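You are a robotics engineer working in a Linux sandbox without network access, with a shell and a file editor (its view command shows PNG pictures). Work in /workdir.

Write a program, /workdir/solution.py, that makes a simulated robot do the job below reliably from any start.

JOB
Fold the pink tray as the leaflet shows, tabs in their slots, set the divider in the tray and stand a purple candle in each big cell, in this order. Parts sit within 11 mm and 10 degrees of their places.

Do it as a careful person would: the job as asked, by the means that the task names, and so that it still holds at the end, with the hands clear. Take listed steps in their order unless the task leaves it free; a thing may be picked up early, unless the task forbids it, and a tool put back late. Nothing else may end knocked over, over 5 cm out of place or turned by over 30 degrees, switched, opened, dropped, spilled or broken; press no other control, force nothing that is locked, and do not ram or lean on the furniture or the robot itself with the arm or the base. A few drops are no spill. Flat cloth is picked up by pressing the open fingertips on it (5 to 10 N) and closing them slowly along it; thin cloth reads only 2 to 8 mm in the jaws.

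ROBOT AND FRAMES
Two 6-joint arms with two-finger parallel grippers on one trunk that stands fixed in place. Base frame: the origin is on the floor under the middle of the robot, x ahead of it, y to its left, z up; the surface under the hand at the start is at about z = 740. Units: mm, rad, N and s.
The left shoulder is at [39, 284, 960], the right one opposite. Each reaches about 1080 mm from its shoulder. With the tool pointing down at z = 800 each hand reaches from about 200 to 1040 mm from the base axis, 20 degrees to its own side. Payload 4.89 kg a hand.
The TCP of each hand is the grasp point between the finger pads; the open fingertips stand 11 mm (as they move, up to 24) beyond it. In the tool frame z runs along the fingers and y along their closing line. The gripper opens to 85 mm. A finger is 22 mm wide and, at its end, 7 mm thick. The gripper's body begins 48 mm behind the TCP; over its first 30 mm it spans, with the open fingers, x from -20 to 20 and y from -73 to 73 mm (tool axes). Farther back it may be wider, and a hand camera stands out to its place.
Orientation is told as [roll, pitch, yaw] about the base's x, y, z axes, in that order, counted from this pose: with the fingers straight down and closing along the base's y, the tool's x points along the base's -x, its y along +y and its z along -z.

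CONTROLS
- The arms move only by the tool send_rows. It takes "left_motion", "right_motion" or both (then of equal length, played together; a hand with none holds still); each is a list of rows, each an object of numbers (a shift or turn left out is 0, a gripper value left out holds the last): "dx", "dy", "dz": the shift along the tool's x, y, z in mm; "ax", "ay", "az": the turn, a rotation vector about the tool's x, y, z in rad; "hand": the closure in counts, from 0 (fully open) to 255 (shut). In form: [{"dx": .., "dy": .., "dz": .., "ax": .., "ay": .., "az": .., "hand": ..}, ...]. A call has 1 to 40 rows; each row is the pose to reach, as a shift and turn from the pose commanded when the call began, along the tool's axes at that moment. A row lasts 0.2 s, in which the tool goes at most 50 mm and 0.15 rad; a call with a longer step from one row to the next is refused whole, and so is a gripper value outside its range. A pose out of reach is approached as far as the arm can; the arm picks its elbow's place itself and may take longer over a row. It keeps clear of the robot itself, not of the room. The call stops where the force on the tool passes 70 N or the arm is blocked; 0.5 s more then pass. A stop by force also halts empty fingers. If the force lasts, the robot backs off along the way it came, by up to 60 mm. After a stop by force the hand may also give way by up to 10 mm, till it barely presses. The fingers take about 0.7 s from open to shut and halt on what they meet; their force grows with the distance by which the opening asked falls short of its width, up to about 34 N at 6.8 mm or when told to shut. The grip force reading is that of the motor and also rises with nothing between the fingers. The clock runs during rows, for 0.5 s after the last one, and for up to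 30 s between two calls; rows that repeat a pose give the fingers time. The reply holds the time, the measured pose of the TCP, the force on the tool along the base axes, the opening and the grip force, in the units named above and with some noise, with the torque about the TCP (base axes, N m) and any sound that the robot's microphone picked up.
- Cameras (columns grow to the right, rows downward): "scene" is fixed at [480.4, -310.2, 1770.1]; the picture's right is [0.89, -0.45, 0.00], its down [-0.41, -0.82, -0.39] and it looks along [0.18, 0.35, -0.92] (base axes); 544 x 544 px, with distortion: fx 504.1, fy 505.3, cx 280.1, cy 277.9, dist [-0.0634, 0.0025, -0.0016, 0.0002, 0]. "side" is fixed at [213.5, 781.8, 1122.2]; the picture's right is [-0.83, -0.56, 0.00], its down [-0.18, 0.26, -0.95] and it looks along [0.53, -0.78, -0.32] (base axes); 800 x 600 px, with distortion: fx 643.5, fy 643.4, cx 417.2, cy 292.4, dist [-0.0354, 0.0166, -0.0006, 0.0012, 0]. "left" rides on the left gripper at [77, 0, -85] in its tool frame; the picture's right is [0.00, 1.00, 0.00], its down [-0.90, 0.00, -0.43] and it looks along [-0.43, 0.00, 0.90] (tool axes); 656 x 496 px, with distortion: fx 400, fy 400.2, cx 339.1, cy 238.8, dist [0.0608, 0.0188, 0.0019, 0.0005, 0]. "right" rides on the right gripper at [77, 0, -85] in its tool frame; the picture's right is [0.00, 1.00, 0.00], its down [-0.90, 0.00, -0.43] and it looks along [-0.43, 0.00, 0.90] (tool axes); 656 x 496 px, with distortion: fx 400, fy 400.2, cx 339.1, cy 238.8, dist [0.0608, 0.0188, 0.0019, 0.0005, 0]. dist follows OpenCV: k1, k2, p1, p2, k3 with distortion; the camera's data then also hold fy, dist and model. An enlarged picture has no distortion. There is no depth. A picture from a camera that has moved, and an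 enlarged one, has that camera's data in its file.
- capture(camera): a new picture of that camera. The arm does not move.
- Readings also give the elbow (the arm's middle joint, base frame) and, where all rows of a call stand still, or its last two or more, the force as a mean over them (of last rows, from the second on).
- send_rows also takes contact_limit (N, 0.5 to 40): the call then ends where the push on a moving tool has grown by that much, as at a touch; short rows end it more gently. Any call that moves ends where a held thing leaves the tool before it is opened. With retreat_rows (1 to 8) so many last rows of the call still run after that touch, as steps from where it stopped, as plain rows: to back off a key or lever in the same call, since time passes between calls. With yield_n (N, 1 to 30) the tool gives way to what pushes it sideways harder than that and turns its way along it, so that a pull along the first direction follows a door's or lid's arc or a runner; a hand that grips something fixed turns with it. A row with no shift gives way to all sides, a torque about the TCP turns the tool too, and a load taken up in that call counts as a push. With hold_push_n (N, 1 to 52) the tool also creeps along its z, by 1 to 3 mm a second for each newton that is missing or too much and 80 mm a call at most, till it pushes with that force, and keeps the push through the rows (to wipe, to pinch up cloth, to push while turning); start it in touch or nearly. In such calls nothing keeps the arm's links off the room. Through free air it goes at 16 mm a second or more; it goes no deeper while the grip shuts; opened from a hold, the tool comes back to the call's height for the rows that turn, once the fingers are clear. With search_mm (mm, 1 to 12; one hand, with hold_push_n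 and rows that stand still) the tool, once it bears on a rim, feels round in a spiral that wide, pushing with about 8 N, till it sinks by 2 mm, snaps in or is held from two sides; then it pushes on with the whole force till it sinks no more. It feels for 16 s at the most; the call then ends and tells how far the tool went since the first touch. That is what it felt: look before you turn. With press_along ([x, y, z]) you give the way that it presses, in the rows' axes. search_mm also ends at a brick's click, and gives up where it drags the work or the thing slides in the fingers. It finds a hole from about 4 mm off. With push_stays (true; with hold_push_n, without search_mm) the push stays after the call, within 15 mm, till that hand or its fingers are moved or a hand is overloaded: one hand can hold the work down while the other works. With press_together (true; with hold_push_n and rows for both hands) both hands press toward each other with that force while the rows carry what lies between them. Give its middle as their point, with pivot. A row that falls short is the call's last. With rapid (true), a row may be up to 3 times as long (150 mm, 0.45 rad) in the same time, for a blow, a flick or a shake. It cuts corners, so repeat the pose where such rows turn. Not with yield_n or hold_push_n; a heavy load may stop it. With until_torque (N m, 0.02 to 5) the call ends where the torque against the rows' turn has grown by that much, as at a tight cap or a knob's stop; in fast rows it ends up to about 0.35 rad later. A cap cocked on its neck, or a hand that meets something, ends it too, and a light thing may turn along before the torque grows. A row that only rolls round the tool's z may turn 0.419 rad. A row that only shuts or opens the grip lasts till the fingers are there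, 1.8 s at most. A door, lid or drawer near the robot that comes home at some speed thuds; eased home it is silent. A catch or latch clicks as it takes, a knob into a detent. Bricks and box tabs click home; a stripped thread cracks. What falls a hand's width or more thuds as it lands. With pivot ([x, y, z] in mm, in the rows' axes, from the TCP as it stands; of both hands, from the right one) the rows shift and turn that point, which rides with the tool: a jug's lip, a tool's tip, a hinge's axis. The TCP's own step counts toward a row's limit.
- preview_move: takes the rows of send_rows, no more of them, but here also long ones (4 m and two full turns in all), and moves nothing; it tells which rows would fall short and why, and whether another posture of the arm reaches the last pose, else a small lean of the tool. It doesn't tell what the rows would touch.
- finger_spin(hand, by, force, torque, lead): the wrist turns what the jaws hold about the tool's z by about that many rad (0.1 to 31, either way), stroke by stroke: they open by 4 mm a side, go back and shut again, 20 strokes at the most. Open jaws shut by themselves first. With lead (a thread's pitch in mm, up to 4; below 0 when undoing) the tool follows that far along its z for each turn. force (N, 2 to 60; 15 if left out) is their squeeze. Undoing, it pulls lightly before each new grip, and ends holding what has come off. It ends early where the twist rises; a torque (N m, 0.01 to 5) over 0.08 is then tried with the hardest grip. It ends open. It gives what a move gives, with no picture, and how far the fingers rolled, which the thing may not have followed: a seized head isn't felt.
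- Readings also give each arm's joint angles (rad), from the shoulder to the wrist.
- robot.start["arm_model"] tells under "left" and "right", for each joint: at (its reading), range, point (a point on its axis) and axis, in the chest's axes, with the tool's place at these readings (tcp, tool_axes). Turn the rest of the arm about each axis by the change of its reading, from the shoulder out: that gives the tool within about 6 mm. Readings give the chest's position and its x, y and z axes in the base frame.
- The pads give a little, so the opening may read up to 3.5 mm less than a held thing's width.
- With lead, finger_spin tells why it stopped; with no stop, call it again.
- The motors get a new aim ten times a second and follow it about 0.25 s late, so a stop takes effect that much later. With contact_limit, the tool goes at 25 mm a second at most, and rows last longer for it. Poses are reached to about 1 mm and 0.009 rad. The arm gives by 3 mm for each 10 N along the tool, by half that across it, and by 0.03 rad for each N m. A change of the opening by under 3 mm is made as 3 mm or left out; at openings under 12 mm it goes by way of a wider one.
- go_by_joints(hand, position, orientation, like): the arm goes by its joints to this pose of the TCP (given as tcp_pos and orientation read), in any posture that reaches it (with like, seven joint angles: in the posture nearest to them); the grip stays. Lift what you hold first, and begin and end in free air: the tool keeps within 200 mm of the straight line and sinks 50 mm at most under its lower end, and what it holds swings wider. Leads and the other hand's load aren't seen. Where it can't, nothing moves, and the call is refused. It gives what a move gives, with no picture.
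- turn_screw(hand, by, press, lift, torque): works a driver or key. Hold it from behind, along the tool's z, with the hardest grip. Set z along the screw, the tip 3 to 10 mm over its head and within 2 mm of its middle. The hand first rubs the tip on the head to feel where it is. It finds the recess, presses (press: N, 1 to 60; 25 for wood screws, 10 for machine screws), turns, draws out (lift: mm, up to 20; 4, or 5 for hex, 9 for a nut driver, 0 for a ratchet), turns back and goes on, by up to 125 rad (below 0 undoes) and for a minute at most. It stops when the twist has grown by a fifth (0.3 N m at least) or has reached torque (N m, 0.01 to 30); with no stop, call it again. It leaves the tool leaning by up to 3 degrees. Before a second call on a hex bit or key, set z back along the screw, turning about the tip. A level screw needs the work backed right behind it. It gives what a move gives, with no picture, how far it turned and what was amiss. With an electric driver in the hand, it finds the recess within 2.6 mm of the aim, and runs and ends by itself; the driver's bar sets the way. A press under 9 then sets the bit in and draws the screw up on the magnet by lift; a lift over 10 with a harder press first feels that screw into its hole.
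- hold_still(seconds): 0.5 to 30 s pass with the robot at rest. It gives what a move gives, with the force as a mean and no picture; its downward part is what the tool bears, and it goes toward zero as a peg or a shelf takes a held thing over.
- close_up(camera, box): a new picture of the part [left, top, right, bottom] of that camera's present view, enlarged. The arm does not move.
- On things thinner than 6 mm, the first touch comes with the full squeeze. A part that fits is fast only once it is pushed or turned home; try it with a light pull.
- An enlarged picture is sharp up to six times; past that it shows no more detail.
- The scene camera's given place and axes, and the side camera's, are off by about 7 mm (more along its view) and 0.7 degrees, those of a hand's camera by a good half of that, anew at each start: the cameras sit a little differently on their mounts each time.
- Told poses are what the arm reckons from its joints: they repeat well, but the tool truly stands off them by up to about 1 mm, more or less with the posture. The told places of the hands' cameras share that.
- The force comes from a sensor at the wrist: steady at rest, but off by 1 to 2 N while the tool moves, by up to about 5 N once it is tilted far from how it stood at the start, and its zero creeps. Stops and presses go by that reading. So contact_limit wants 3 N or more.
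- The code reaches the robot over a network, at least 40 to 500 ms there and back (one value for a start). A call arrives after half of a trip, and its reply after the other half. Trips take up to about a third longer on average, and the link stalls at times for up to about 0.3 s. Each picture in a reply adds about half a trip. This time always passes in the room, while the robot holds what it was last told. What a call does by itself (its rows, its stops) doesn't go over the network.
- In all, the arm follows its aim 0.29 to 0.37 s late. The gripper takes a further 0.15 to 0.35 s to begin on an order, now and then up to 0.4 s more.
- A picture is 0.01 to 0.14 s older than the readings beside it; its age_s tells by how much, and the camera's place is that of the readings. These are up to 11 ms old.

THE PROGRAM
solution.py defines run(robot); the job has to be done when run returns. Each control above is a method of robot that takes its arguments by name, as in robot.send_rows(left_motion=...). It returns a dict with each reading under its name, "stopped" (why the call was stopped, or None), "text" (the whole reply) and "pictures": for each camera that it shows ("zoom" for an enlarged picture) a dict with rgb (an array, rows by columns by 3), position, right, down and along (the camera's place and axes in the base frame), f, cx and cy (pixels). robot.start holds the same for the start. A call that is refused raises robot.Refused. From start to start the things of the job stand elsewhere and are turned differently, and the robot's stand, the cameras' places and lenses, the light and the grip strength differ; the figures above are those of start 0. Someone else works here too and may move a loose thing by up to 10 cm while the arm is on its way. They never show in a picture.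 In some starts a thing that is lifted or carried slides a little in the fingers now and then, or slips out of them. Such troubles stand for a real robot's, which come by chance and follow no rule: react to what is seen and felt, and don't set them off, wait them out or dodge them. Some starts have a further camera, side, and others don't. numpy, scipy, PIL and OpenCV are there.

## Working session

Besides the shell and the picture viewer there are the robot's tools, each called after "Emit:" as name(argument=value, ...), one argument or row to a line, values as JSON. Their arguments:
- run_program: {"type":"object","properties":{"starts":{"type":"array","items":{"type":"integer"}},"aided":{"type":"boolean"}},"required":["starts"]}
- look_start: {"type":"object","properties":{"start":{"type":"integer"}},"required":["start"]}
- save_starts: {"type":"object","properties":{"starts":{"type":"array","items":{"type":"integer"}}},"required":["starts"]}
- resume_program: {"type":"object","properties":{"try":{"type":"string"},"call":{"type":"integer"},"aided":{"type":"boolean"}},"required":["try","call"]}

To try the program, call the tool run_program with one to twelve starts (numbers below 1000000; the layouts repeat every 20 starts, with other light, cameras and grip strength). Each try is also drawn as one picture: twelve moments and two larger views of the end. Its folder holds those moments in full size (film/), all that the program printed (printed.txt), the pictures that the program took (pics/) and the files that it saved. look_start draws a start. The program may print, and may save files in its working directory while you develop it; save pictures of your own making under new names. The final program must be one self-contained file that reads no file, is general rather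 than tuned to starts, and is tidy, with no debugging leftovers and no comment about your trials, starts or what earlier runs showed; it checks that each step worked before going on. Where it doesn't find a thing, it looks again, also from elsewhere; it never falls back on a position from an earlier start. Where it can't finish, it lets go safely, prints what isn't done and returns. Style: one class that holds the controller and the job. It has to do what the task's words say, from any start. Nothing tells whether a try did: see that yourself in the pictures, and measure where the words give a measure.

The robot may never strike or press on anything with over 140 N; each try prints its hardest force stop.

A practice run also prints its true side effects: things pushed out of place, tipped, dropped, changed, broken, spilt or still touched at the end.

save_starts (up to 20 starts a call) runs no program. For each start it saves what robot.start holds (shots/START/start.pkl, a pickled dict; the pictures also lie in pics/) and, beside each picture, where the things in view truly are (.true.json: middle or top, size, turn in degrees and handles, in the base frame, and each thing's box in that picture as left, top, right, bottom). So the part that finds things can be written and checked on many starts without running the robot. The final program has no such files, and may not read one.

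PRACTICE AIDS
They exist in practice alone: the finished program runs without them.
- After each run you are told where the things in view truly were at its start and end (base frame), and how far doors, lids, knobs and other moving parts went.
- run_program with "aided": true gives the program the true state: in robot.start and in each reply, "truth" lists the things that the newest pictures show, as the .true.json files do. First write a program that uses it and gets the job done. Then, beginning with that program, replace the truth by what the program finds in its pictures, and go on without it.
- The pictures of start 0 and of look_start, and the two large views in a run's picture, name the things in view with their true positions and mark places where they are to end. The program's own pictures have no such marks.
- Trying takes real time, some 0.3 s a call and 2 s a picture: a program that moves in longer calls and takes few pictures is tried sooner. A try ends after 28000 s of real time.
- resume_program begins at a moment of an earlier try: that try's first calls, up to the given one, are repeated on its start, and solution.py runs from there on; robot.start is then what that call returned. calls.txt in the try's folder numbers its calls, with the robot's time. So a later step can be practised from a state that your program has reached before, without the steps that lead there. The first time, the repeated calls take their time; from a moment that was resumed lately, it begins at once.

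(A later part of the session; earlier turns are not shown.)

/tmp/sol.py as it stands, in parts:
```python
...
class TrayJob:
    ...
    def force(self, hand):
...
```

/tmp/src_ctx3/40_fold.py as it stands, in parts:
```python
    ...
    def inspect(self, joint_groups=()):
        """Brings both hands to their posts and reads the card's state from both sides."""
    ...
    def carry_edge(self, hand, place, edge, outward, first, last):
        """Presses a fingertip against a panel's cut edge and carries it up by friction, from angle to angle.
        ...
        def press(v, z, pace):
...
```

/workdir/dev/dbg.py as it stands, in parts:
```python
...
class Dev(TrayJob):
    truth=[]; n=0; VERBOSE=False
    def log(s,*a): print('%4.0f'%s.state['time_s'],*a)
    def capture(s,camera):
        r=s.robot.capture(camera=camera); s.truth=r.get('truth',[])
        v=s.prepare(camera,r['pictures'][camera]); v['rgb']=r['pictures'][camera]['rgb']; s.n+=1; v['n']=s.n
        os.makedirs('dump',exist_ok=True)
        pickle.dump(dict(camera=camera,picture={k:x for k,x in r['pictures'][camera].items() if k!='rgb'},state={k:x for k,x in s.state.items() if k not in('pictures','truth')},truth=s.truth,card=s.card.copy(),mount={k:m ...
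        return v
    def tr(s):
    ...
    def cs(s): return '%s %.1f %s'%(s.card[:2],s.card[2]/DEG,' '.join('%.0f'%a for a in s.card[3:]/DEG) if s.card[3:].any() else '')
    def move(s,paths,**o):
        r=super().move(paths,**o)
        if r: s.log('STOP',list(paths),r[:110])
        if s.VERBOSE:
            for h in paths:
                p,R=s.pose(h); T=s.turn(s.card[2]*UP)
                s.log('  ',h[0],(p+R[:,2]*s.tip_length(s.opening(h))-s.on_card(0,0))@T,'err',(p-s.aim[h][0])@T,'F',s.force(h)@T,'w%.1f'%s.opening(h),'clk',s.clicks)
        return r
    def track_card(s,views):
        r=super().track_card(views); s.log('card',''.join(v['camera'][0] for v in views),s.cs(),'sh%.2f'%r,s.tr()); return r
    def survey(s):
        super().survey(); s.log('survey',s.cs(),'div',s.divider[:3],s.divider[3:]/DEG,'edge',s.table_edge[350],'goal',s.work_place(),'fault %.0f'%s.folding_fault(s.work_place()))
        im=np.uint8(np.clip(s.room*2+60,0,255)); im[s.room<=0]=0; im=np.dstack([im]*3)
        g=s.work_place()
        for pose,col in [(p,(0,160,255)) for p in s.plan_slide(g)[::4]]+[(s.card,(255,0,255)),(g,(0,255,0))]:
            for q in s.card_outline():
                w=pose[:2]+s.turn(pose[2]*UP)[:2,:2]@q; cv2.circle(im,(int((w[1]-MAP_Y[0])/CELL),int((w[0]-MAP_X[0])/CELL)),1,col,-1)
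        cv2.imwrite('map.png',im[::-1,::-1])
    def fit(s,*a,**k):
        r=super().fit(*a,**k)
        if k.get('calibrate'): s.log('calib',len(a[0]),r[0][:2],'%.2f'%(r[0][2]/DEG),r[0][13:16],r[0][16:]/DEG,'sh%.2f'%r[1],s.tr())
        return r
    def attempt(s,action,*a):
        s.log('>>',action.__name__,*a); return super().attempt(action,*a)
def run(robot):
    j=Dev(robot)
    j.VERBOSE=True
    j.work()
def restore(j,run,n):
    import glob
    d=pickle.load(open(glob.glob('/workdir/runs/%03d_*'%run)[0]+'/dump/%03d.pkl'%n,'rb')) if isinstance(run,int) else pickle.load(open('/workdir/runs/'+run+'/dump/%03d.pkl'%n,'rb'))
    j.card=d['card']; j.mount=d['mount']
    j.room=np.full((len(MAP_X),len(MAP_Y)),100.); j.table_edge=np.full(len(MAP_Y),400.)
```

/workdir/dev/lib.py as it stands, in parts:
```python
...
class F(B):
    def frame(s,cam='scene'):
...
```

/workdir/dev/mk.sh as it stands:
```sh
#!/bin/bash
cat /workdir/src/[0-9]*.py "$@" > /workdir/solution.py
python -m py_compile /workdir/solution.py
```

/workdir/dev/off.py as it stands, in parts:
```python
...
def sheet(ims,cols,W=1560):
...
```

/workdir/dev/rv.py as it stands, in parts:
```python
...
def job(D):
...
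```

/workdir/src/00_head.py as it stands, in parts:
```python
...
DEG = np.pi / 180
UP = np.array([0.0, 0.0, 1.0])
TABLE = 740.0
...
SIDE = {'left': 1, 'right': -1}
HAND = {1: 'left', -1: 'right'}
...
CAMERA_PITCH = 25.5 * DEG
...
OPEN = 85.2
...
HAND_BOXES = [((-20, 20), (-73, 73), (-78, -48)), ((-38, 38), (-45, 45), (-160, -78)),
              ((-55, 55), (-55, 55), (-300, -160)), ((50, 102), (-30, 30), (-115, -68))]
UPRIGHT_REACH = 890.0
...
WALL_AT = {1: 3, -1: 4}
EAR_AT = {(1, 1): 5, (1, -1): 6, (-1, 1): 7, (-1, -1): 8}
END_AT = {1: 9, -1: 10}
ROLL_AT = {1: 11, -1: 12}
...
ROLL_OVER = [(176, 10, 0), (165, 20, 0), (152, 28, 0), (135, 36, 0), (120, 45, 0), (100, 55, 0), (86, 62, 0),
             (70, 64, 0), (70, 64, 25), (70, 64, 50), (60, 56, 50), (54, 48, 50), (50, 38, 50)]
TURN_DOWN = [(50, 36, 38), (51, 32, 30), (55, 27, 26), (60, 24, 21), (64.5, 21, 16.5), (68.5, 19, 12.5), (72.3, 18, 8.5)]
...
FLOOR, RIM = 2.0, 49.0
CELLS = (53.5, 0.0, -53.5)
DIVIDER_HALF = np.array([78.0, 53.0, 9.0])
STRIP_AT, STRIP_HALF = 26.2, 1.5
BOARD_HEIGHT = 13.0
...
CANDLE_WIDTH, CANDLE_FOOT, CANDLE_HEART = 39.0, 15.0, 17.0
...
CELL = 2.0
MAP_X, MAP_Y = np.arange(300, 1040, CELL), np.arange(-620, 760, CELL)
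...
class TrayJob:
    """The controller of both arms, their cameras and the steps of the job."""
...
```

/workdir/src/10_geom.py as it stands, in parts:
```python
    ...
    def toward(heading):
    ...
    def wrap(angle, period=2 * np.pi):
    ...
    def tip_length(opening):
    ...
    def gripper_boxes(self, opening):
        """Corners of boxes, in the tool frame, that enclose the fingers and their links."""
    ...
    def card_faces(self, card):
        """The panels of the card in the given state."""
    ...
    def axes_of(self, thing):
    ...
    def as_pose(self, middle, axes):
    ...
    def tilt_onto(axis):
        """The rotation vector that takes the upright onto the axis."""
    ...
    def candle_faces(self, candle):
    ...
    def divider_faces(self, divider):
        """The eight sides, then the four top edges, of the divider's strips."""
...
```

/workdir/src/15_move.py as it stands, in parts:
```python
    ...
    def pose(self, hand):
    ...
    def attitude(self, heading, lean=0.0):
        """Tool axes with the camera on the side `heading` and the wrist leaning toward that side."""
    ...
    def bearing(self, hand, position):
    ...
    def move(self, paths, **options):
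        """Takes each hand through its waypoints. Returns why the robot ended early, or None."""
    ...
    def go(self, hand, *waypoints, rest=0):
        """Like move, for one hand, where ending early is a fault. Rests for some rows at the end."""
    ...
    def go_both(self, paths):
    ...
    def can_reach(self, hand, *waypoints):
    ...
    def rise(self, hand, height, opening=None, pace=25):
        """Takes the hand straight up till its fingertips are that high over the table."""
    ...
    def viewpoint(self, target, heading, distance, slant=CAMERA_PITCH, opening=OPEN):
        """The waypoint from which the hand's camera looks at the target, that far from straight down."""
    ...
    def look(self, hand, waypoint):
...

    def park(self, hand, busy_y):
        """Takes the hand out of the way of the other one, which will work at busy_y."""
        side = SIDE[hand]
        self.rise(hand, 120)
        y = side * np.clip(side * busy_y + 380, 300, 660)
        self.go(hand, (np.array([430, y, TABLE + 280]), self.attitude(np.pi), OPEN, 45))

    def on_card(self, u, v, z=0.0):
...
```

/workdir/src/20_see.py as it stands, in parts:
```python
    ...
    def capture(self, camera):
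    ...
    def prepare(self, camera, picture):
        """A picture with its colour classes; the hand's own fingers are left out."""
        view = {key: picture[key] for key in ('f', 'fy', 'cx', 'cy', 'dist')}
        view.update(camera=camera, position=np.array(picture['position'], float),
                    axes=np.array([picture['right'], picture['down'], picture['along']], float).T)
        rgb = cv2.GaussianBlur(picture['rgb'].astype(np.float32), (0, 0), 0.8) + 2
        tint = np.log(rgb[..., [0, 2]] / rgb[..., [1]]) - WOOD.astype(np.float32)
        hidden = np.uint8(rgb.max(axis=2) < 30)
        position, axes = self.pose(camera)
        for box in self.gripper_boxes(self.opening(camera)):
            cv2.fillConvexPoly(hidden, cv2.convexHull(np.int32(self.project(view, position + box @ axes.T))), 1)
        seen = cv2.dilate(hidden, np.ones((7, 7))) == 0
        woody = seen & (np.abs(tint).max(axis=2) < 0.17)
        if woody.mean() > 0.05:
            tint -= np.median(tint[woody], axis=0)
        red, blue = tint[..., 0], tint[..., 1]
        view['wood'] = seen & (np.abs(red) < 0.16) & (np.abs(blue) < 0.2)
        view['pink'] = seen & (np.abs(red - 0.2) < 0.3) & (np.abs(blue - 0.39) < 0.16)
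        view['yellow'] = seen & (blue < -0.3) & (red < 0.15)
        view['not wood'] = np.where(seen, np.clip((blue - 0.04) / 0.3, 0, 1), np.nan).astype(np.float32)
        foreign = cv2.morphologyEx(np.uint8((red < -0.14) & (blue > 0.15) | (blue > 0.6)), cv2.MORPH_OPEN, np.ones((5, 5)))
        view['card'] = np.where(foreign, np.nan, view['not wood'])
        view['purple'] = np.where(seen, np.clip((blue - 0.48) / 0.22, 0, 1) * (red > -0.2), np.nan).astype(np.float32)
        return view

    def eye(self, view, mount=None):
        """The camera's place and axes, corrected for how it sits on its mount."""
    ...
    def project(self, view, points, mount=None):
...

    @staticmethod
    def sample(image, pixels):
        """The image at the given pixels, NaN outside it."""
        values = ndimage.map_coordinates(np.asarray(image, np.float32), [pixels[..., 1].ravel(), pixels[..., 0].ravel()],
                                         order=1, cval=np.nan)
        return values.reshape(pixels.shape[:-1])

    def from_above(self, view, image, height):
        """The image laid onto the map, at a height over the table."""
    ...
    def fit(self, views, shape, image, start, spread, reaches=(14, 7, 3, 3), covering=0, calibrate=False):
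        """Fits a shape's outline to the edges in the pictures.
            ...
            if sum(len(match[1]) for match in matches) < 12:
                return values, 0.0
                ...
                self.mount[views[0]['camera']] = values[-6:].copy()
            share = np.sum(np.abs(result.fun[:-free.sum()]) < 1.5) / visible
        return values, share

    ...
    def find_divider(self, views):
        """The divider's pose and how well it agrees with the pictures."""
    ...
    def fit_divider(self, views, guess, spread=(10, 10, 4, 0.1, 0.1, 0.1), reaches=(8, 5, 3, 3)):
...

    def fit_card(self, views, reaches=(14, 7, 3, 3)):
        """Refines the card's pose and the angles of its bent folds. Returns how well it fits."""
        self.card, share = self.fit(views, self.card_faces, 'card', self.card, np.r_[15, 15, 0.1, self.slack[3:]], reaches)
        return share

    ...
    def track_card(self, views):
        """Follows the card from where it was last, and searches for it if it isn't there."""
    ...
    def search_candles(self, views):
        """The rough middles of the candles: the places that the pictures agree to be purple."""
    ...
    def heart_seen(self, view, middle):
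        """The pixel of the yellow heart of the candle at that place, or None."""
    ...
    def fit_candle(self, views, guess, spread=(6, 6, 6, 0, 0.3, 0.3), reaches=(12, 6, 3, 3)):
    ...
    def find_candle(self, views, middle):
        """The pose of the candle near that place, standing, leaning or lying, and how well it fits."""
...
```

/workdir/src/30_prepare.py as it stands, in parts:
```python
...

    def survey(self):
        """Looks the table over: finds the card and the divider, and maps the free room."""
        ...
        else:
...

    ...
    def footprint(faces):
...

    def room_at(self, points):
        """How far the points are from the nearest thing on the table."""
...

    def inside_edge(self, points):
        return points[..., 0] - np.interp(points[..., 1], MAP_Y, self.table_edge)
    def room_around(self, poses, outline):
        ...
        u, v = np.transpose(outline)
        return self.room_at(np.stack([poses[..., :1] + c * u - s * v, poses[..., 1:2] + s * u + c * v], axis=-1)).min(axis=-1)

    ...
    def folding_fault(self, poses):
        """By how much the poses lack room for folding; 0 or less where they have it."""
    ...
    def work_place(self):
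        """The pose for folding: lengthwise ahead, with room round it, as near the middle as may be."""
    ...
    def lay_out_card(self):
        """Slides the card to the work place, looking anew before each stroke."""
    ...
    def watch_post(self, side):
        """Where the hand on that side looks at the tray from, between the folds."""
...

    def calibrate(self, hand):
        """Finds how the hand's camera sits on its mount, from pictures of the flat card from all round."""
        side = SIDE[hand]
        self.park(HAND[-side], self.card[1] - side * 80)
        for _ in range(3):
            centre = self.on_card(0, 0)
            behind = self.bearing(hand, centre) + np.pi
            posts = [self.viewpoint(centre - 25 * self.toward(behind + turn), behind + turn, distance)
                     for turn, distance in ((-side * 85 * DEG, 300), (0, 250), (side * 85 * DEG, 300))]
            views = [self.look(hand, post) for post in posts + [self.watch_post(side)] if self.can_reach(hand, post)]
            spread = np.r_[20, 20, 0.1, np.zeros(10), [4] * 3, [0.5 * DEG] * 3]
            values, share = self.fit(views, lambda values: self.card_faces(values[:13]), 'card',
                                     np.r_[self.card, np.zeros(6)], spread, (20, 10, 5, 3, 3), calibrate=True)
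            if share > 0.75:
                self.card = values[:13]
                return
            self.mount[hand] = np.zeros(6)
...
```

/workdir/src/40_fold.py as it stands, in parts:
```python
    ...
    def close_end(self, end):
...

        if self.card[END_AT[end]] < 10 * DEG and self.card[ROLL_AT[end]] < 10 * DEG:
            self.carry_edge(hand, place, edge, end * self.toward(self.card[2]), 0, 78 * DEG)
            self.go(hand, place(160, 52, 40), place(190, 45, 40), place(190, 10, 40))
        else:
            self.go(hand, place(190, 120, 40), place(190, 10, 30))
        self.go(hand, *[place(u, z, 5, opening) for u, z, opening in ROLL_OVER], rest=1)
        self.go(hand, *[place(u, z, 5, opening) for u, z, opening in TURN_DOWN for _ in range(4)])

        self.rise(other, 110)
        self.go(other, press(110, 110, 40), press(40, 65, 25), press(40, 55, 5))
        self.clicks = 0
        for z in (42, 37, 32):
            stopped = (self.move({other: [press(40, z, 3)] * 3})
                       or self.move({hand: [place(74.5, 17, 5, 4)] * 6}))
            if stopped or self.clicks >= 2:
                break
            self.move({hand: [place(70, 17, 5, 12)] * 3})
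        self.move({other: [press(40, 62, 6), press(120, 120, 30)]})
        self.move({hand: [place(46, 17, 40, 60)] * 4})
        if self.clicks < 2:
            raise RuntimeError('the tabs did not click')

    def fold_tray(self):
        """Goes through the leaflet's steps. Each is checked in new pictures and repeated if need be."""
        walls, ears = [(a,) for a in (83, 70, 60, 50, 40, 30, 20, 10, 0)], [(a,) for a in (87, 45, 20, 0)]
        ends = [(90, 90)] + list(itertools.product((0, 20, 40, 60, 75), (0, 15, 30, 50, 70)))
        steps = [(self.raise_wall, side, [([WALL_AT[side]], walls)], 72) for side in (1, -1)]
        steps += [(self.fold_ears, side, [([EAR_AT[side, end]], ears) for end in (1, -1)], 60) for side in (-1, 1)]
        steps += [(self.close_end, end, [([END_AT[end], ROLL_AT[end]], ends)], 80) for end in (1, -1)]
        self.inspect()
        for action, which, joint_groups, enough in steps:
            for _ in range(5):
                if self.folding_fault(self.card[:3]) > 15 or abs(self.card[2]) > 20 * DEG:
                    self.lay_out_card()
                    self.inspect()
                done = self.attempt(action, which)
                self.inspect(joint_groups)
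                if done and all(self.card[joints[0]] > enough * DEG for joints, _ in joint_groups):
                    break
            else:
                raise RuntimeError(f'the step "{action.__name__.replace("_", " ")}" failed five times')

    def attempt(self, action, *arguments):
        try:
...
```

```bash
cd /workdir; python - <<'E'
def sub(f,a,b):
    s=open(f).read(); assert a in s,(f,a); open(f,'w').write(s.replace(a,b,1))
p='src/30_prepare.py'
s=open(p).read()
a=s.index('    def survey(self):'); b=s.index('    @staticmethod\n    def footprint')
s=s[:a]+'''    def survey(self, widely=False):
        """Looks the table over: finds the card, the divider and the candles, and maps the free room."""
        views = []
        for hand in SIDE:
            self.rise(hand, 120)
        for near, apart in ((470, 0), (630, 0), (550, 160)):
            self.go_both({hand: [(np.array([near, 50 + side * (210 + apart), TABLE + 370]), self.attitude(np.pi), OPEN, 45)] * 2
                          for hand, side in SIDE.items()})
            views += [self.capture(hand) for hand in SIDE]
            if len(views) > 2 and self.track_card(views[::2]) > 0.4 and not widely:
                break
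        else:
            if self.track_card(views[::2]) < 0.4 and self.track_card(views[1::2]) < 0.4:
                raise RuntimeError('the card was not found')
        if self.divider_offset is None:
            self.divider = max((self.find_divider(views[first::2]) for first in (0, 1)), key=lambda fit: fit[1])[0]
        self.map_table(views)
        self.candles = self.search_candles(views)

    def map_table(self, views):
        """Maps how far each place is from anything but the card, and how high things stand."""
        free = cv2.medianBlur(np.uint8(np.any([self.from_above(view, view['wood'], 0) > 0.5 for view in views], axis=0)), 5)
        self.table_edge = MAP_X[ndimage.percentile_filter(np.where(free.any(axis=0), free.argmax(axis=0), len(MAP_X) - 1), 20, 200)]
        free[MAP_X[:, None] < self.table_edge + 12] = 1
        tray = self.footprint(self.card_faces(self.card))
        divider = self.footprint(self.divider_faces(self.divider)[8:]) * (self.divider_offset is None)
        free |= cv2.dilate(tray, np.ones((21, 21) if self.card[3:].any() else (11, 11)))
        free &= 1 - divider
        self.room = CELL * (ndimage.distance_transform_edt(free) - ndimage.distance_transform_edt(1 - free))

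        # Of the large things, the board lies within the wood; the leaflet slopes up from its far border.
        large = cv2.morphologyEx(1 - free, cv2.MORPH_OPEN, cv2.getStructuringElement(cv2.MORPH_ELLIPSE, (29, 29)))
        beyond = np.uint8(~ndimage.binary_fill_holes(1 - large) & (MAP_X[:, None] > 760))
        slope = np.minimum(2.5 * CELL * np.cumsum(beyond, axis=0), 280)
        walls = cv2.dilate(tray, np.ones((3, 3))) - cv2.erode(tray, np.ones((7, 7)))
        self.relief = np.max([cv2.dilate(np.maximum((BOARD_HEIGHT + 1) * large, slope), np.ones((9, 9))), RIM * walls,
                              (FLOOR + 2 * DIVIDER_HALF[2]) * tray], axis=0)

'''+s[b:]
a=s.index('    def room_at(self, points):'); b=s.index('    def inside_edge')
s=s[:a]+'''    @staticmethod
    def on_map(layer, points):
        i = np.clip((points[..., 0] - MAP_X[0]) / CELL, 0, len(MAP_X) - 1).astype(int)
        j = np.clip((points[..., 1] - MAP_Y[0]) / CELL, 0, len(MAP_Y) - 1).astype(int)
        return layer[i, j]

'''+s[b:]
s=s.replace("return self.room_at(np.stack([poses[..., :1] + c * u - s * v, poses[..., 1:2] + s * u + c * v], axis=-1)).min(axis=-1)",
 "points = np.stack([poses[..., :1] + c * u - s * v, poses[..., 1:2] + s * u + c * v], axis=-1)\n        return self.on_map(self.room, points).min(axis=-1)")
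a=s.index('    def calibrate(self, hand):')
s=s[:a]+'''    def calibrate(self, hand):
        """Finds how the hand's camera sits on its mount, from pictures of the flat card from all round."""
        side = SIDE[hand]
        self.park(HAND[-side], self.card[1] - side * 80)
        for _ in range(3):
            views = self.look_around(hand, self.on_card(0, 0), 280, ahead=25) + [self.look(hand, self.watch_post(side))]
            spread = np.r_[20, 20, 0.1, np.zeros(10), [4] * 3, [0.5 * DEG] * 3]
            values, share = self.fit(views, lambda values: self.card_faces(values[:13]), 'card',
                                     np.r_[self.card, np.zeros(6)], spread, (20, 10, 5, 3, 3), calibrate=True)
            if share > 0.7:
                self.card = values[:13]
                return
            self.mount[hand] = np.zeros(6)
            self.track_card(views[-1:])
        raise RuntimeError(f'the {hand} camera could not be calibrated')
'''
open(p,'w').write(s)
sub('src/15_move.py','''    def park(self''','''    def look_around(self, hand, target, distance, ahead=0.0):
        """Three pictures of the target: from both sides, as far round as the arm reaches, and from the front."""
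        behind = self.bearing(hand, target) + np.pi
        for swing, slant in ((85 * DEG, CAMERA_PITCH), (55 * DEG, 35 * DEG), (35 * DEG, 45 * DEG)):
            headings = behind + SIDE[hand] * swing * np.array([-1, 0, 1])
            posts = [self.viewpoint(target - ahead * self.toward(heading), heading, distance, slant) for heading in headings]
            if self.can_reach(hand, *posts):
                return [self.look(hand, post) for post in posts]
        raise RuntimeError('it is out of reach')

    def park(self''')
f='src/40_fold.py'
s=open(f).read()
a=s.index("        if self.card[END_AT[end]] < 10 * DEG and"); b=s.index('    def attempt(self')
s=s[:a]+'''        if self.card[END_AT[end]] < 10 * DEG and self.card[ROLL_AT[end]] < 10 * DEG:
            self.carry_edge(hand, place, edge, end * self.toward(self.card[2]), 0, 78 * DEG)
            self.go(hand, place(160, 52, 40), place(190, 45, 40), place(190, 10, 40))
        else:
            self.go(hand, place(190, 120, 40), place(190, 10, 30))
        try:
            self.go(hand, *[place(u, z, 5, opening) for u, z, opening in ROLL_OVER], rest=1)
            self.go(hand, *[place(u, z, 5, opening) for u, z, opening in TURN_DOWN for _ in range(4)])
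            self.rise(other, 110)
            self.go(other, press(110, 110, 40), press(40, 65, 25), press(40, 55, 5))
            for z, (u, opening) in itertools.product((36, 31, 26), ((74.5, 4), (70, 12))):
                if self.clicks < 2:
                    self.go(other, press(40, z, 3), rest=2)
                    self.go(hand, place(u, 17, 5, opening), rest=5)
            self.go(other, press(40, 62, 6), press(120, 120, 30))
        finally:
            self.move({hand: [self.aim[hand] + (60, 10)] * 4})

    def fold_tray(self):
        """Goes through the leaflet's steps. Each is checked in new pictures and repeated if need be."""
        walls, ears = [(a,) for a in (83, 70, 60, 50, 40, 30, 20, 10, 0)], [(a,) for a in (87, 45, 20, 0)]
        open_ends = list(itertools.product((0, 20, 40, 60, 75), (0, 15, 30, 50, 70)))
        self.inspect()
        for side in (1, -1):
            self.fold_until(self.raise_wall, side, [WALL_AT[side]], 72, lambda: [([WALL_AT[side]], walls)])
        for side in (-1, 1):
            joints = [EAR_AT[side, end] for end in (1, -1)]
            self.fold_until(self.fold_ears, side, joints, 60, lambda: [([joint], ears) for joint in joints])
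        for end in (1, -1):
            self.clicks, joints = 0, [END_AT[end], ROLL_AT[end]]
            self.fold_until(self.close_end, end, joints, 80, lambda: [(joints, [(90, 90)] * (self.clicks > 0) + open_ends)])
            joints += [WALL_AT[1], WALL_AT[-1], EAR_AT[1, end], EAR_AT[-1, end]]
            self.card[joints], self.slack[joints] = 90 * DEG, 0

    def fold_until(self, action, which, joints, degrees, choices):
        """Repeats a fold till the pictures show its joints bent that far. choices() lists how they may stand."""
        for _ in range(5):
            if self.folding_fault(self.card[:3]) > 15 or abs(self.card[2]) > 20 * DEG:
                self.lay_out_card()
                self.inspect()
            self.attempt(action, which)
            self.inspect(choices())
            if np.all(self.card[joints] > degrees * DEG) and (self.clicks or action != self.close_end):
                return
        raise RuntimeError(f'"{action.__name__.replace("_", " ")}" failed five times')

'''+s[b:]
a=s.index('    def attempt(self')
open(f,'w').write(s[:a])
E
cat > src/50_pack.py <<'E'
    # ------------------------------------------------------------------ picking and placing

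    def stretch(self, hand, *places):
        return max(np.linalg.norm((place - self.base[hand])[:2]) for place in places)

    def choose_hand(self, thing, goal):
        """The hand that reaches both places best, else the one nearer the thing. The other makes way."""
        hand = min(SIDE, key=lambda hand: self.stretch(hand, thing, goal))
        if self.stretch(hand, thing, goal) > UPRIGHT_REACH:
            hand = min(SIDE, key=lambda hand: self.stretch(hand, thing))
        self.park(HAND[-SIDE[hand]], (max if hand == 'right' else min)(thing[1], goal[1]))
        return hand

    def clearance(self, waypoint):
        """The least gap between the hand at a waypoint and what stands on the table."""
        position, axes, opening, _ = waypoint
        boxes = np.r_[self.gripper_boxes(opening), [list(itertools.product(*box)) for box in HAND_BOXES]]
        points = np.concatenate([(boxes[:, :, None] * t + boxes[:, None] * (1 - t)).reshape(-1, 3) for t in (0.25, 0.5)])
        points = position + points @ axes.T
        gaps = [np.min(points[:, 2] - TABLE - self.on_map(self.relief, points))]
        return min(gaps + [np.linalg.norm(points - candle, axis=1).min() - 26 for candle in self.candles])

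    def first_possible(self, hand, waypoints):
        """The first of the waypoints where the hand has room, and that it reaches from above."""
        roomy = (waypoint for waypoint in waypoints if self.clearance(waypoint) > 0)
        for position, axes, opening, pace in itertools.islice(roomy, 12):
            if self.can_reach(hand, (position + 80 * UP, axes, None, pace), (position, axes, None, pace)):
                return position, axes, opening, pace
        return None

    def free_spots(self, hand, radius):
        """Bare places on the table that the hand reaches, the nearest to the tray first."""
        spots = np.stack(np.meshgrid(MAP_X[::15], MAP_Y[::15], TABLE), axis=-1).reshape(-1, 3)
        room = self.on_map(CELL * ndimage.distance_transform_edt(self.relief == 0), spots)
        room = np.min([room, self.inside_edge(spots) - 30] + [np.linalg.norm(spots - candle, axis=1) - 30 for candle in self.candles], axis=0)
        spots = [spot for spot in spots[room > radius] if all(self.stretch(other, spot) < UPRIGHT_REACH - 60 for other in SIDE)]
        return sorted(spots, key=lambda spot: np.linalg.norm(spot - self.on_card(0, 0)) + 0.5 * self.stretch(hand, spot))

    def take(self, hand, grasp, width, has_moved):
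        """Goes down onto a thing, after a last look at it, grips it and lifts it over everything else."""
        position, axes, opening, _ = grasp

        def short_of(distance, pace):
            return position - distance * axes[:, 2], axes, opening, pace

        if has_moved(self.look(hand, short_of(75, 45))):
            raise RuntimeError('it has been moved')
        self.go(hand, short_of(30, 20))
        if self.move({hand: [short_of(0, 4)]}, contact_limit=5) and np.linalg.norm(self.aim[hand][0] - position) > 4:
            raise RuntimeError('the fingers met something')
        self.go(hand, self.aim[hand] + (max(width - 12, 0), 5), rest=3)
        if abs(self.opening(hand) - width + 1) > 4:
            self.go(hand, self.aim[hand] + (opening, 5), rest=3)
            raise RuntimeError('the fingers missed it')
        self.carrier = hand
        self.go(hand, (self.aim[hand][0] + 15 * UP, axes, None, 8))
        self.rise(hand, 95, pace=20)

    def held(self, hand, thing):
        """A thing's middle and axes in the tool frame."""
        position, axes = self.aim[hand]
        return (thing[:3] - position) @ axes, axes.T @ self.axes_of(thing)

    def carried(self, hand, held):
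        """The pose in which the hand now has what it holds."""
        position, axes = self.aim[hand]
        return self.as_pose(position + axes @ held[0], axes @ held[1])

    @staticmethod
    def bringing(held, middle, axes, pace=35):
        """The waypoint that gives the held thing this middle and these axes."""
        tool = axes @ held[1].T
        return middle - tool @ held[0], tool, None, pace

    def lower(self, hand, release, guarded, pace=2.5):
        """Lowers what the hand holds to the waypoint, feeling for the last part. Returns how far above it stopped."""
        position, axes, _, _ = release
        self.go(hand, (position + guarded * UP, axes, None, 15), rest=1)
        self.move({hand: [(position - 4 * UP, axes, None, pace)]}, contact_limit=4)
        return self.pose(hand)[0][2] - position[2]

    def let_go(self, hand, opening):
        self.carrier = None
        self.go(hand, self.aim[hand] + (opening, 5), rest=3)
        self.go(hand, (self.aim[hand][0] + 30 * UP, self.aim[hand][1], None, 12))
        self.rise(hand, 120)

    def put_aside(self, hand):
        """Puts whatever the hand holds on a bare place."""
        self.rise(hand, 95)
        position, axes = self.aim[hand]
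        for spot in self.free_spots(hand, 50 if self.opening(hand) > 20 else 110)[:1]:
            position = np.r_[spot[:2], position[2]]
        self.go(hand, (position, axes, None, 35))
        self.lower(hand, (np.r_[position[:2], TABLE + 8 - self.tip_length(0) * axes[2, 2]], axes, None, 0), 85, pace=4)
        self.let_go(hand, self.opening(hand) + 20)

    # ------------------------------------------------------------------ the divider

    def divider_grasps(self, hand):
        """Ways to pinch the middle of a short strip, the handiest first."""
        axes, grasps = self.axes_of(self.divider), []
        for end, side in itertools.product((1, -1), repeat=2):
            tool = axes @ self.attitude(side * np.pi / 2)
            tip = self.divider[:3] + axes @ [end * STRIP_AT, 0, 6 - DIVIDER_HALF[2]]
            grasps.append((tip - self.tip_length(0) * tool[:, 2], tool, 26, 0))
        return sorted(grasps, key=lambda grasp: self.stretch(hand, grasp[0] + 200 * grasp[1][:, 0]))

    def set_divider(self):
        hand = self.choose_hand(self.divider[:3], self.on_card(0, 0))
        views = self.look_around(hand, self.divider[:3], 260)
        self.divider, share = self.find_divider(views)
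        grasp = self.first_possible(hand, self.divider_grasps(hand))
        if share < 0.3 or not grasp:
            raise RuntimeError('the divider is not there, or cannot be gripped')

        def has_moved(view):
            divider, now = self.fit_divider([view], self.divider, (10, 10, 0, 0.1, 0, 0))
            return now < share / 2 or np.linalg.norm(divider[:3] - self.divider[:3]) > 5

        self.take(hand, grasp, 2 * STRIP_HALF, has_moved)
        held = ((self.divider[:3] - grasp[0]) @ grasp[1], grasp[1].T @ self.axes_of(self.divider))
        half_turn = np.pi * (held[1][0, 1] * SIDE[hand] < 0)

        def over_tray(bottom, u=0.0, v=0.0):
            return self.bringing(held, self.on_card(u, v, bottom + DIVIDER_HALF[2]), self.turn((self.card[2] + half_turn) * UP))

        self.go(hand, over_tray(85))
        for u, v in ((0, 0), (0, 0), (0, 1.5), (0, -1.5), (1.5, 0), (-1.5, 0)):
            view = self.look(hand, over_tray(RIM + 16))
            held = self.held(hand, self.check_held_divider(view, self.carried(hand, held)))
            if self.lower(hand, over_tray(FLOOR, u, v), RIM + 4) < 5:
                return self.let_go(hand, 22)
        raise RuntimeError('the divider did not go into the tray')

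    def check_held_divider(self, view, divider):
        """Finds the tray under the held divider, and how the divider sits in the fingers."""
        before = self.card[:2].copy()
        if self.track_card([view]) < 0.4 or np.linalg.norm(self.card[:2] - before) > 15:
            raise RuntimeError('the tray has been moved')
        divider, share = self.fit(([view]), self.divider_faces, 'not pink', divider, (3, 3, 3, 0.03, 0.08, 0.08), (20, 10, 5, 3))
        if share < 0.3:
            raise RuntimeError('the divider is not in the fingers')
        return divider

    def look_into_tray(self):
        hand = self.choose_hand(self.on_card(0, 0), self.on_card(0, 0))
        views = [self.look(hand, self.viewpoint(self.on_card(0, 0, 20) + 20 * self.toward(heading + np.pi), heading, 270, 14 * DEG))
                 for heading in self.card[2] + np.pi + SIDE[hand] * np.array([0, -np.pi / 2])]
        if self.track_card(views) < 0.4:
            raise RuntimeError('the tray is not where it was')
        return views

    def divider_sits(self):
        """Whether the divider is seen to lie on the tray's floor."""
        views = self.look_into_tray()
        seat = np.r_[self.on_card(0, 0, FLOOR + DIVIDER_HALF[2]), self.card[2], 0, 0]
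        divider, share = self.fit(views, self.divider_faces, 'not pink', seat, (3, 3, 5, 0.03, 0.08, 0.08), (8, 5, 3, 3))
        if share > 0.3 and np.linalg.norm(divider[:3] - seat[:3]) < 6 and np.linalg.norm(divider[3:] - seat[3:]) < 5 * DEG:
            self.divider_offset = (divider[:3] - seat[:3]) @ self.turn(self.card[2] * UP)
        return self.divider_offset is not None

    # ------------------------------------------------------------------ the candles

    def cell(self, index, z=0.0):
        u, v, _ = self.divider_offset
        return self.on_card(CELLS[index] + (u / 2 if CELLS[index] else u), v, z)

    def candle_grasps(self, hand, candle):
        """Ways to grip a candle: from its top where it stands or leans, else across it."""
        axis = self.axes_of(candle)[:, 2]
        tilt, heading = np.arccos(axis[2]), np.arctan2(axis[1], axis[0])
        tip = self.tip_length(CANDLE_WIDTH)
        if tilt < 45 * DEG:
            along = axis if tilt > 6 * DEG else UP
            behind = self.bearing(hand, candle[:3]) + np.pi
            for turn in sorted(range(-150, 151, 15), key=abs):
                tool = self.turn(self.tilt_onto(along)) @ self.attitude(behind + turn * DEG)
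                yield candle[:3] + (20 - CANDLE_FOOT + tip) * along, tool, 58, 0
        for side, lean, depth in itertools.product((0, np.pi), (30, 20, 10, 0), (10, 3)):
            tool = self.attitude(heading + side, lean * DEG * (1 - side / np.pi / 2))
            yield candle[:3] + 4 * axis + (depth - tip) * tool[:, 2], tool, 58, 0

    def candle_releases(self, hand, held):
        """Ways to put the held candle on a bare place: upright or nearly so, else lying handily."""
        spots = self.free_spots(hand, 50)[:12]
        camera_side = np.arctan2(held[1][0, 1], held[1][0, 0])
        wrist = -held[1][2]
        spin = np.arctan2(wrist[1], wrist[0]) if np.hypot(*wrist[:2]) > 0.1 else camera_side
        for tilt, spot, swing, side in itertools.product((0, 10, 20, 88), spots, (90, 65, 115), (1, -1)):
            heading = self.bearing(hand, spot) + side * SIDE[hand] * swing * DEG
            axes = self.turn(tilt * DEG * np.cross(UP, self.toward(heading))) @ self.turn((heading + np.pi - spin) * UP)
            lowest = np.concatenate(self.candle_faces(self.as_pose(np.zeros(3), axes)))[:, 2].min() - 1
            position, tool, _, pace = self.bringing(held, spot - lowest * UP, axes)
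            yield position, tool, 58, pace

    def check_held_candle(self, hand, held, view):
        candle, share = self.fit_candle([view], self.carried(hand, held), (3, 3, 3, 0, 0.1, 0.1), (25, 12, 6, 3))
        if self.opening(hand) < CANDLE_WIDTH - 7:
            self.carrier = None
            raise RuntimeError('the candle is not in the fingers')
        return self.held(hand, candle) if share > 0.3 else held

    def move_candle(self, middle, index):
        """Stands the candle in the cell, or first on the table if it has to be gripped anew."""
        hand = self.choose_hand(middle, self.cell(index))
        views = self.look_around(hand, middle, 220)
        near = [seen for seen in self.search_candles(views) if np.linalg.norm(seen - middle) < 30]
        candle, share = self.find_candle(views, near[0]) if near else (None, 0.0)
        if share < 0.3:
            raise RuntimeError('the candle is not there')
        self.candles = [other for other in self.candles if other is not middle]
        grasp = self.first_possible(hand, self.candle_grasps(hand, candle))
        if not grasp:
            raise RuntimeError('the candle cannot be gripped')

        def has_moved(view):
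            now, fits = self.fit_candle([view], candle, (8, 8, 0, 0, 0, 0))
            return fits < 0.2 or np.linalg.norm(now[:3] - candle[:3]) > 4

        self.take(hand, grasp, CANDLE_WIDTH, has_moved)
        held = ((candle[:3] - grasp[0]) @ grasp[1], grasp[1].T @ self.axes_of(candle))
        if held[1][2, 2] < -np.cos(10 * DEG) and self.stretch(hand, self.cell(index)) < UPRIGHT_REACH:
            return self.stand_in_cell(hand, held, index)
        held = self.check_held_candle(hand, held, self.capture(hand))
        release = self.first_possible(hand, self.candle_releases(hand, held))
        if not release:
            raise RuntimeError('there is no place to stand the candle up')
        self.go(hand, (release[0] + 85 * UP, release[1], None, 35))
        self.lower(hand, release, 15)
        self.let_go(hand, 62)

    def stand_in_cell(self, hand, held, index):
        def over_cell(foot):
            tool = self.attitude(self.card[2] + np.pi)
            axis = tool @ held[1][:, 2]
            upright = self.turn(-self.tilt_onto(axis)) if axis[2] < np.cos(4 * DEG) else np.eye(3)
            return self.bringing(held, self.cell(index, foot + CANDLE_FOOT), upright @ tool @ held[1])

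        self.go(hand, over_cell(RIM + 25))
        for _ in range(3):
            view = self.look(hand, over_cell(RIM + 25))
            held, before = self.check_held_candle(hand, held, view), self.card[:2].copy()
            if self.track_card([view]) < 0.4 or np.linalg.norm(self.card[:2] - before) > 15:
                raise RuntimeError('the tray has been moved')
            self.go(hand, over_cell(RIM + 10))
            if self.lower(hand, over_cell(FLOOR), 28) < 7:
                return self.let_go(hand, 54)
        raise RuntimeError('the candle did not go into its cell')

    def filled_cells(self):
        """The cells in which a candle is seen to stand: its heart is over their middle, at the right height."""
        views, filled = self.look_into_tray(), []
        for index in range(len(CELLS)):
            place = self.cell(index, FLOOR + CANDLE_FOOT + CANDLE_HEART)
            pixels = [self.heart_seen(view, place) for view in views]
            if all(pixel is not None for pixel in pixels):
                heart = least_squares(lambda point: np.ravel([self.project(view, point) for view in views]) - np.ravel(pixels), place).x
                if np.linalg.norm((heart - place)[:2]) < 8 and abs(heart[2] - place[2]) < 6:
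                    filled.append(index)
        return filled
E
cat > src/90_run.py <<'E'

    # ------------------------------------------------------------------ the job

    def attempt(self, action, *arguments):
        """Tries an action. After trouble nothing is left in the hands, so that the robot can look anew."""
        try:
            action(*arguments)
            return True
        except (RuntimeError, self.robot.Refused) as trouble:
            print(f'{action.__name__.replace("_", " ")}: {trouble}')
            if self.carrier and action != self.put_aside:
                self.attempt(self.put_aside, self.carrier)
            return False

    def make_tray(self):
        self.survey()
        self.lay_out_card()
        for hand in SIDE:
            self.calibrate(hand)
        self.fold_tray()

    def put_in_divider(self):
        for tries in range(6):
            self.survey(widely=tries > 1)
            if self.attempt(self.set_divider) and self.divider_sits():
                return
        raise RuntimeError('six tries failed')

    def put_in_candles(self):
        filled, failures = [], 0
        for _ in range(16):
            self.survey(widely=failures > 1)
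            cells = [self.cell(index, 26) for index in range(len(CELLS))]
            loose = [candle for candle in self.candles if all(np.linalg.norm(candle - cells[index]) > 20 for index in filled)]
            loose.sort(key=lambda candle: np.linalg.norm(candle - self.on_card(0, 0)))
            empty = [index for index in range(len(CELLS)) if index not in filled]
            done = bool(loose) and self.attempt(self.move_candle, loose[failures // 2 % len(loose)], empty[0])
            failures = 0 if done else failures + 1
            filled = self.filled_cells()
            if len(filled) == len(CELLS):
                return
        raise RuntimeError(f'{len(CELLS) - len(filled)} of the big cells have no candle')

    def work(self):
        steps = [(self.make_tray, 'folding the tray'), (self.put_in_divider, 'setting the divider in it'),
                 (self.put_in_candles, 'standing the candles in it')]
        while steps and self.attempt(steps[0][0]):
            steps.pop(0)
        for hand in SIDE:
            self.rise(hand, 120)
        for hand in SIDE:
            self.attempt(self.park, hand, self.card[1])
        print('Not done: ' + ', '.join(name for _, name in steps) + '.' if steps else 'The job is done.')


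def run(robot):
    TrayJob(robot).work()
E
python - <<'E'
def sub(f,a,b):
    s=open(f).read(); assert a in s,(f,a); open(f,'w').write(s.replace(a,b,1))
sub('/workdir/src/20_see.py',"        view['purple'] =","        view['not pink'] = 1 - view['card']\n        view['purple'] =")
E
cat > /tmp/a.py <<'E'
import sys; sys.path.insert(0,'/workdir/dev')
from rv import *
ims=[]
for r in ('029_start0','029_start4','029_start13','029_start19','024_start17'):
    V=views(r)[:4]; j=job(V[0]); vs=[view(j,D) for D in V]
    t0=time.time()
    sh=j.track_card(vs[::2]); f=[j.find_divider(vs[k::2]) for k in (0,1)]
    j.divider=max(f,key=lambda f:f[1])[0]
    j.map_table(vs); j.candles=j.search_candles(vs)
    print(r,j.card[:2],'%.2f'%sh,[(d[:3],round(s,2)) for d,s in f],len(j.candles),'%.1f'%(time.time()-t0))
    im=np.dstack([np.clip(j.relief*4,0,255),np.clip(j.relief,0,255),np.clip(j.room*2,0,100)])
    for c in j.candles: cv2.circle(im,(int((c[1]-MAP_Y[0])/CELL),int((c[0]-MAP_X[0])/CELL)),10,(255,0,255),1)
    for c in j.free_spots('right',50)[:12]: cv2.circle(im,(int((c[1]-MAP_Y[0])/CELL),int((c[0]-MAP_X[0])/CELL)),2,(0,255,0),1)
    ims.append(im[::-1,::-1][:,60:])
sheet(ims,3)
E
python /tmp/a.py
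```

```text
029_start0 [685.7 188.3] 0.41 [(array([527.8, 204.9, 762.6]), np.float64(0.06)), (array([ 619.3, -213.1,  750.9]), np.float64(0.6))] 3 4.8
029_start4 [634.4 322.2] 0.46 [(array([ 577.9, -102.9,  763.8]), np.float64(0.5)), (array([574.7, -97.1, 768.9]), np.float64(0.5))] 3 4.3
029_start13 [696.1 258.5] 0.90 [(array([576.4, -70.5, 760.8]), np.float64(0.3)), (array([576.1, -63.3, 752.4]), np.float64(0.28))] 3 4.6
029_start19 [623.2 205.9] 0.42 [(array([561.1, -26.1, 756.1]), np.float64(0.42)), (array([554.6, -25.3, 758.4]), np.float64(0.36))] 3 4.9
024_start17 [696.7  61.7] 0.91 [(array([ 610.3, -122.4,  753.4]), np.float64(0.13)), (array([ 617.1, -168. ,  759.8]), np.float64(0.57))] 3 4.8
```

View /tmp/sheet.png

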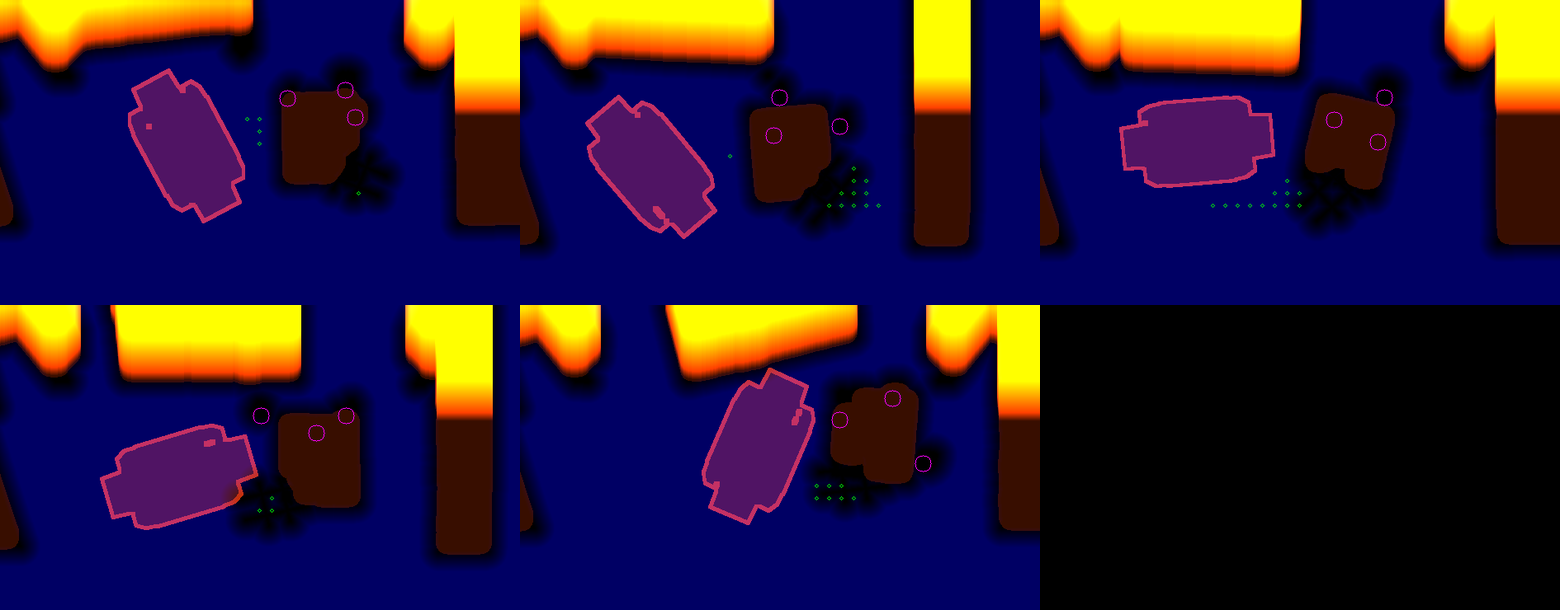

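```bash
cd /workdir; python - <<'E'
def sub(f,a,b):
    s=open(f).read(); assert a in s,(f,a); open(f,'w').write(s.replace(a,b,1))
p='src/30_prepare.py'
sub(p,"""        free[MAP_X[:, None] < self.table_edge + 12] = 1
""","""        on_table = np.any([np.isfinite(self.from_above(view, view['not wood'], 0)) for view in views], axis=0) & free.any(axis=0)
        free[MAP_X[:, None] < self.table_edge + 12] = 1
""")
sub(p,"""        beyond = np.uint8(~ndimage.binary_fill_holes(1 - large) & (MAP_X[:, None] > 760))
""","""        beyond = ~ndimage.binary_fill_holes(1 - large) & on_table & (MAP_X[:, None] > 760)
""")
sub(p,"(FLOOR + 2 * DIVIDER_HALF[2]) * tray]","(FLOOR + 2 * DIVIDER_HALF[2] * (self.divider_offset is not None)) * tray]")
s='src/20_see.py'
sub(s,"np.abs(result.fun[:-free.sum()]) < 1.5) / visible","np.abs(result.fun[:-free.sum()]) < reach / 2) / (visible + 10)")
sub(s,"""    def fit_card(self, views, reaches=(14, 7, 3, 3)):
        \"\"\"Refines the card's pose and the angles of its bent folds. Returns how well it fits.\"\"\"
""","""    def fit_card(self, views):
        \"\"\"Refines the card's pose and the angles of its bent folds. Returns how well it fits.\"\"\"
        reaches = (14, 7, 3, 3) if self.mount[views[0]['camera']].any() else (14, 10, 8)
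""")
sub('src/90_run.py',"""            if self.attempt(self.set_divider) and self.divider_sits():
                return
""","""            self.attempt(self.set_divider)
            if self.divider_sits():
                return
""")
d='dev/dbg.py'
s=open(d).read()
a=s.index('    def survey(s):'); b=s.index('    def fit(s,*a')
s=s[:a]+'''    def survey(s,**k):
        super().survey(**k); s.log('survey div',s.divider[:3],'cand',*[c[:2] for c in s.candles])
        if not s.mount['left'].any(): s.log('edge',s.table_edge[350],'goal',s.work_place(),'fault %.0f'%s.folding_fault(s.work_place()))
    def err(s,name,x,up=0):
        T=[t for t in s.truth if t['name']==name]; c=x[:3]+up*s.axes_of(x)[:,2]
        if not T: return '%s unseen'%c
        t=min(T,key=lambda t:np.linalg.norm(c-t['centre']))
        return '%s err%s tilt %.0f/%d'%(t['centre'],c-t['centre'],np.hypot(*x[4:6])/DEG,t['tilt'])+(' dyaw %.1f'%(s.wrap(x[3]-t['yaw']*DEG,np.pi)/DEG) if not up else ' h%.0f'%(np.arctan2(-x[4],x[5])/DEG))
    def find_divider(s,views):
        r=super().find_divider(views)
        if len(views)==3: s.log('divider',s.err('card divider',r[0]),'sh%.2f'%r[1])
        return r
    def find_candle(s,views,m):
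        r=super().find_candle(views,m); s.log('candle',s.err('blossom candle',r[0],5),'sh%.2f'%r[1]); return r
    def fit_candle(s,views,g,*a):
        r=super().fit_candle(views,g,*a)
        if len(views)==1: s.log(' recheck',r[0][:3]-g[:3],s.err('blossom candle',r[0],5),'sh%.2f'%r[1],'w%.1f'%s.opening(views[0]['camera']))
        return r
    def lower(s,hand,*a,**k):
        r=super().lower(hand,*a,**k); s.log(' lower',hand,'%.1f'%r,s.force(hand)); return r
    def first_possible(s,hand,w):
        r=super().first_possible(hand,w)
        if r: s.log(' pose',hand,r[0],'wrist',-r[1][:,2],'cam',r[1][:,0],'clear %.0f'%s.clearance(r))
        return r
    def filled_cells(s):
        r=super().filled_cells(); T=s.turn(s.card[2]*UP)
        s.log('filled',r,*['%s t%d'%((t['centre']-s.on_card(0,0))@T,t['tilt']) for t in s.truth if t['name'] in('blossom candle','card divider') and np.linalg.norm(t['centre']-s.on_card(0,0))<110]); return r
'''+s[b:]
s=s.replace("        return r\n    def attempt","        if a[2]=='not pink': s.log(' divfit',r[0][:3]-a[3][:3],s.err('card divider',r[0]),'sh%.2f'%r[1])\n        return r\n    def attempt")
s=s.replace("    j.VERBOSE=True\n","")
s=s.replace("        r=super().move(paths,**o)\n        if r: s.log('STOP',list(paths),r[:110])","        r=super().move(paths,**o)\n        if r and 'contact_limit' not in o: s.log('STOP',list(paths),r[:110])")
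s=s.replace("r=super().track_card(views); s.log(","r=super().track_card(views)\n        if r<.7 or not s.QUIET: s.log(").replace("'sh%.2f'%r,s.tr()); return r","'sh%.2f'%r,s.tr())\n        return r")
s=s.replace("VERBOSE=False","VERBOSE=False; QUIET=True")
s=s.replace("s.log('>>',action.__name__,*a); return super().attempt(action,*a)","s.log('>>',action.__name__,*a); return super().attempt(action,*a)\n    def inspect(s,*a):\n        r=super().inspect(*a); s.log('insp',s.cs(),'sh%.2f'%r,s.tr(),'clk',s.clicks); return r")
s=s.replace("card=s.card.copy(),","card=s.card.copy(),slack=s.slack.copy(),divider=s.divider,divider_offset=s.divider_offset,")
s=s.replace("j.card=d['card']; j.mount=d['mount']","j.card=d['card']; j.mount=d['mount']; j.slack=d.get('slack',j.slack); j.divider=d.get('divider'); j.divider_offset=d.get('divider_offset')")
open(d,'w').write(s)
E
cat > /tmp/x.py <<'E'
def run(robot):
    j=Dev(robot); j.fold_tray=lambda:None; j.work()
E
dev/mk.sh dev/dbg.py /tmp/x.py
```

```text
(no output)
```

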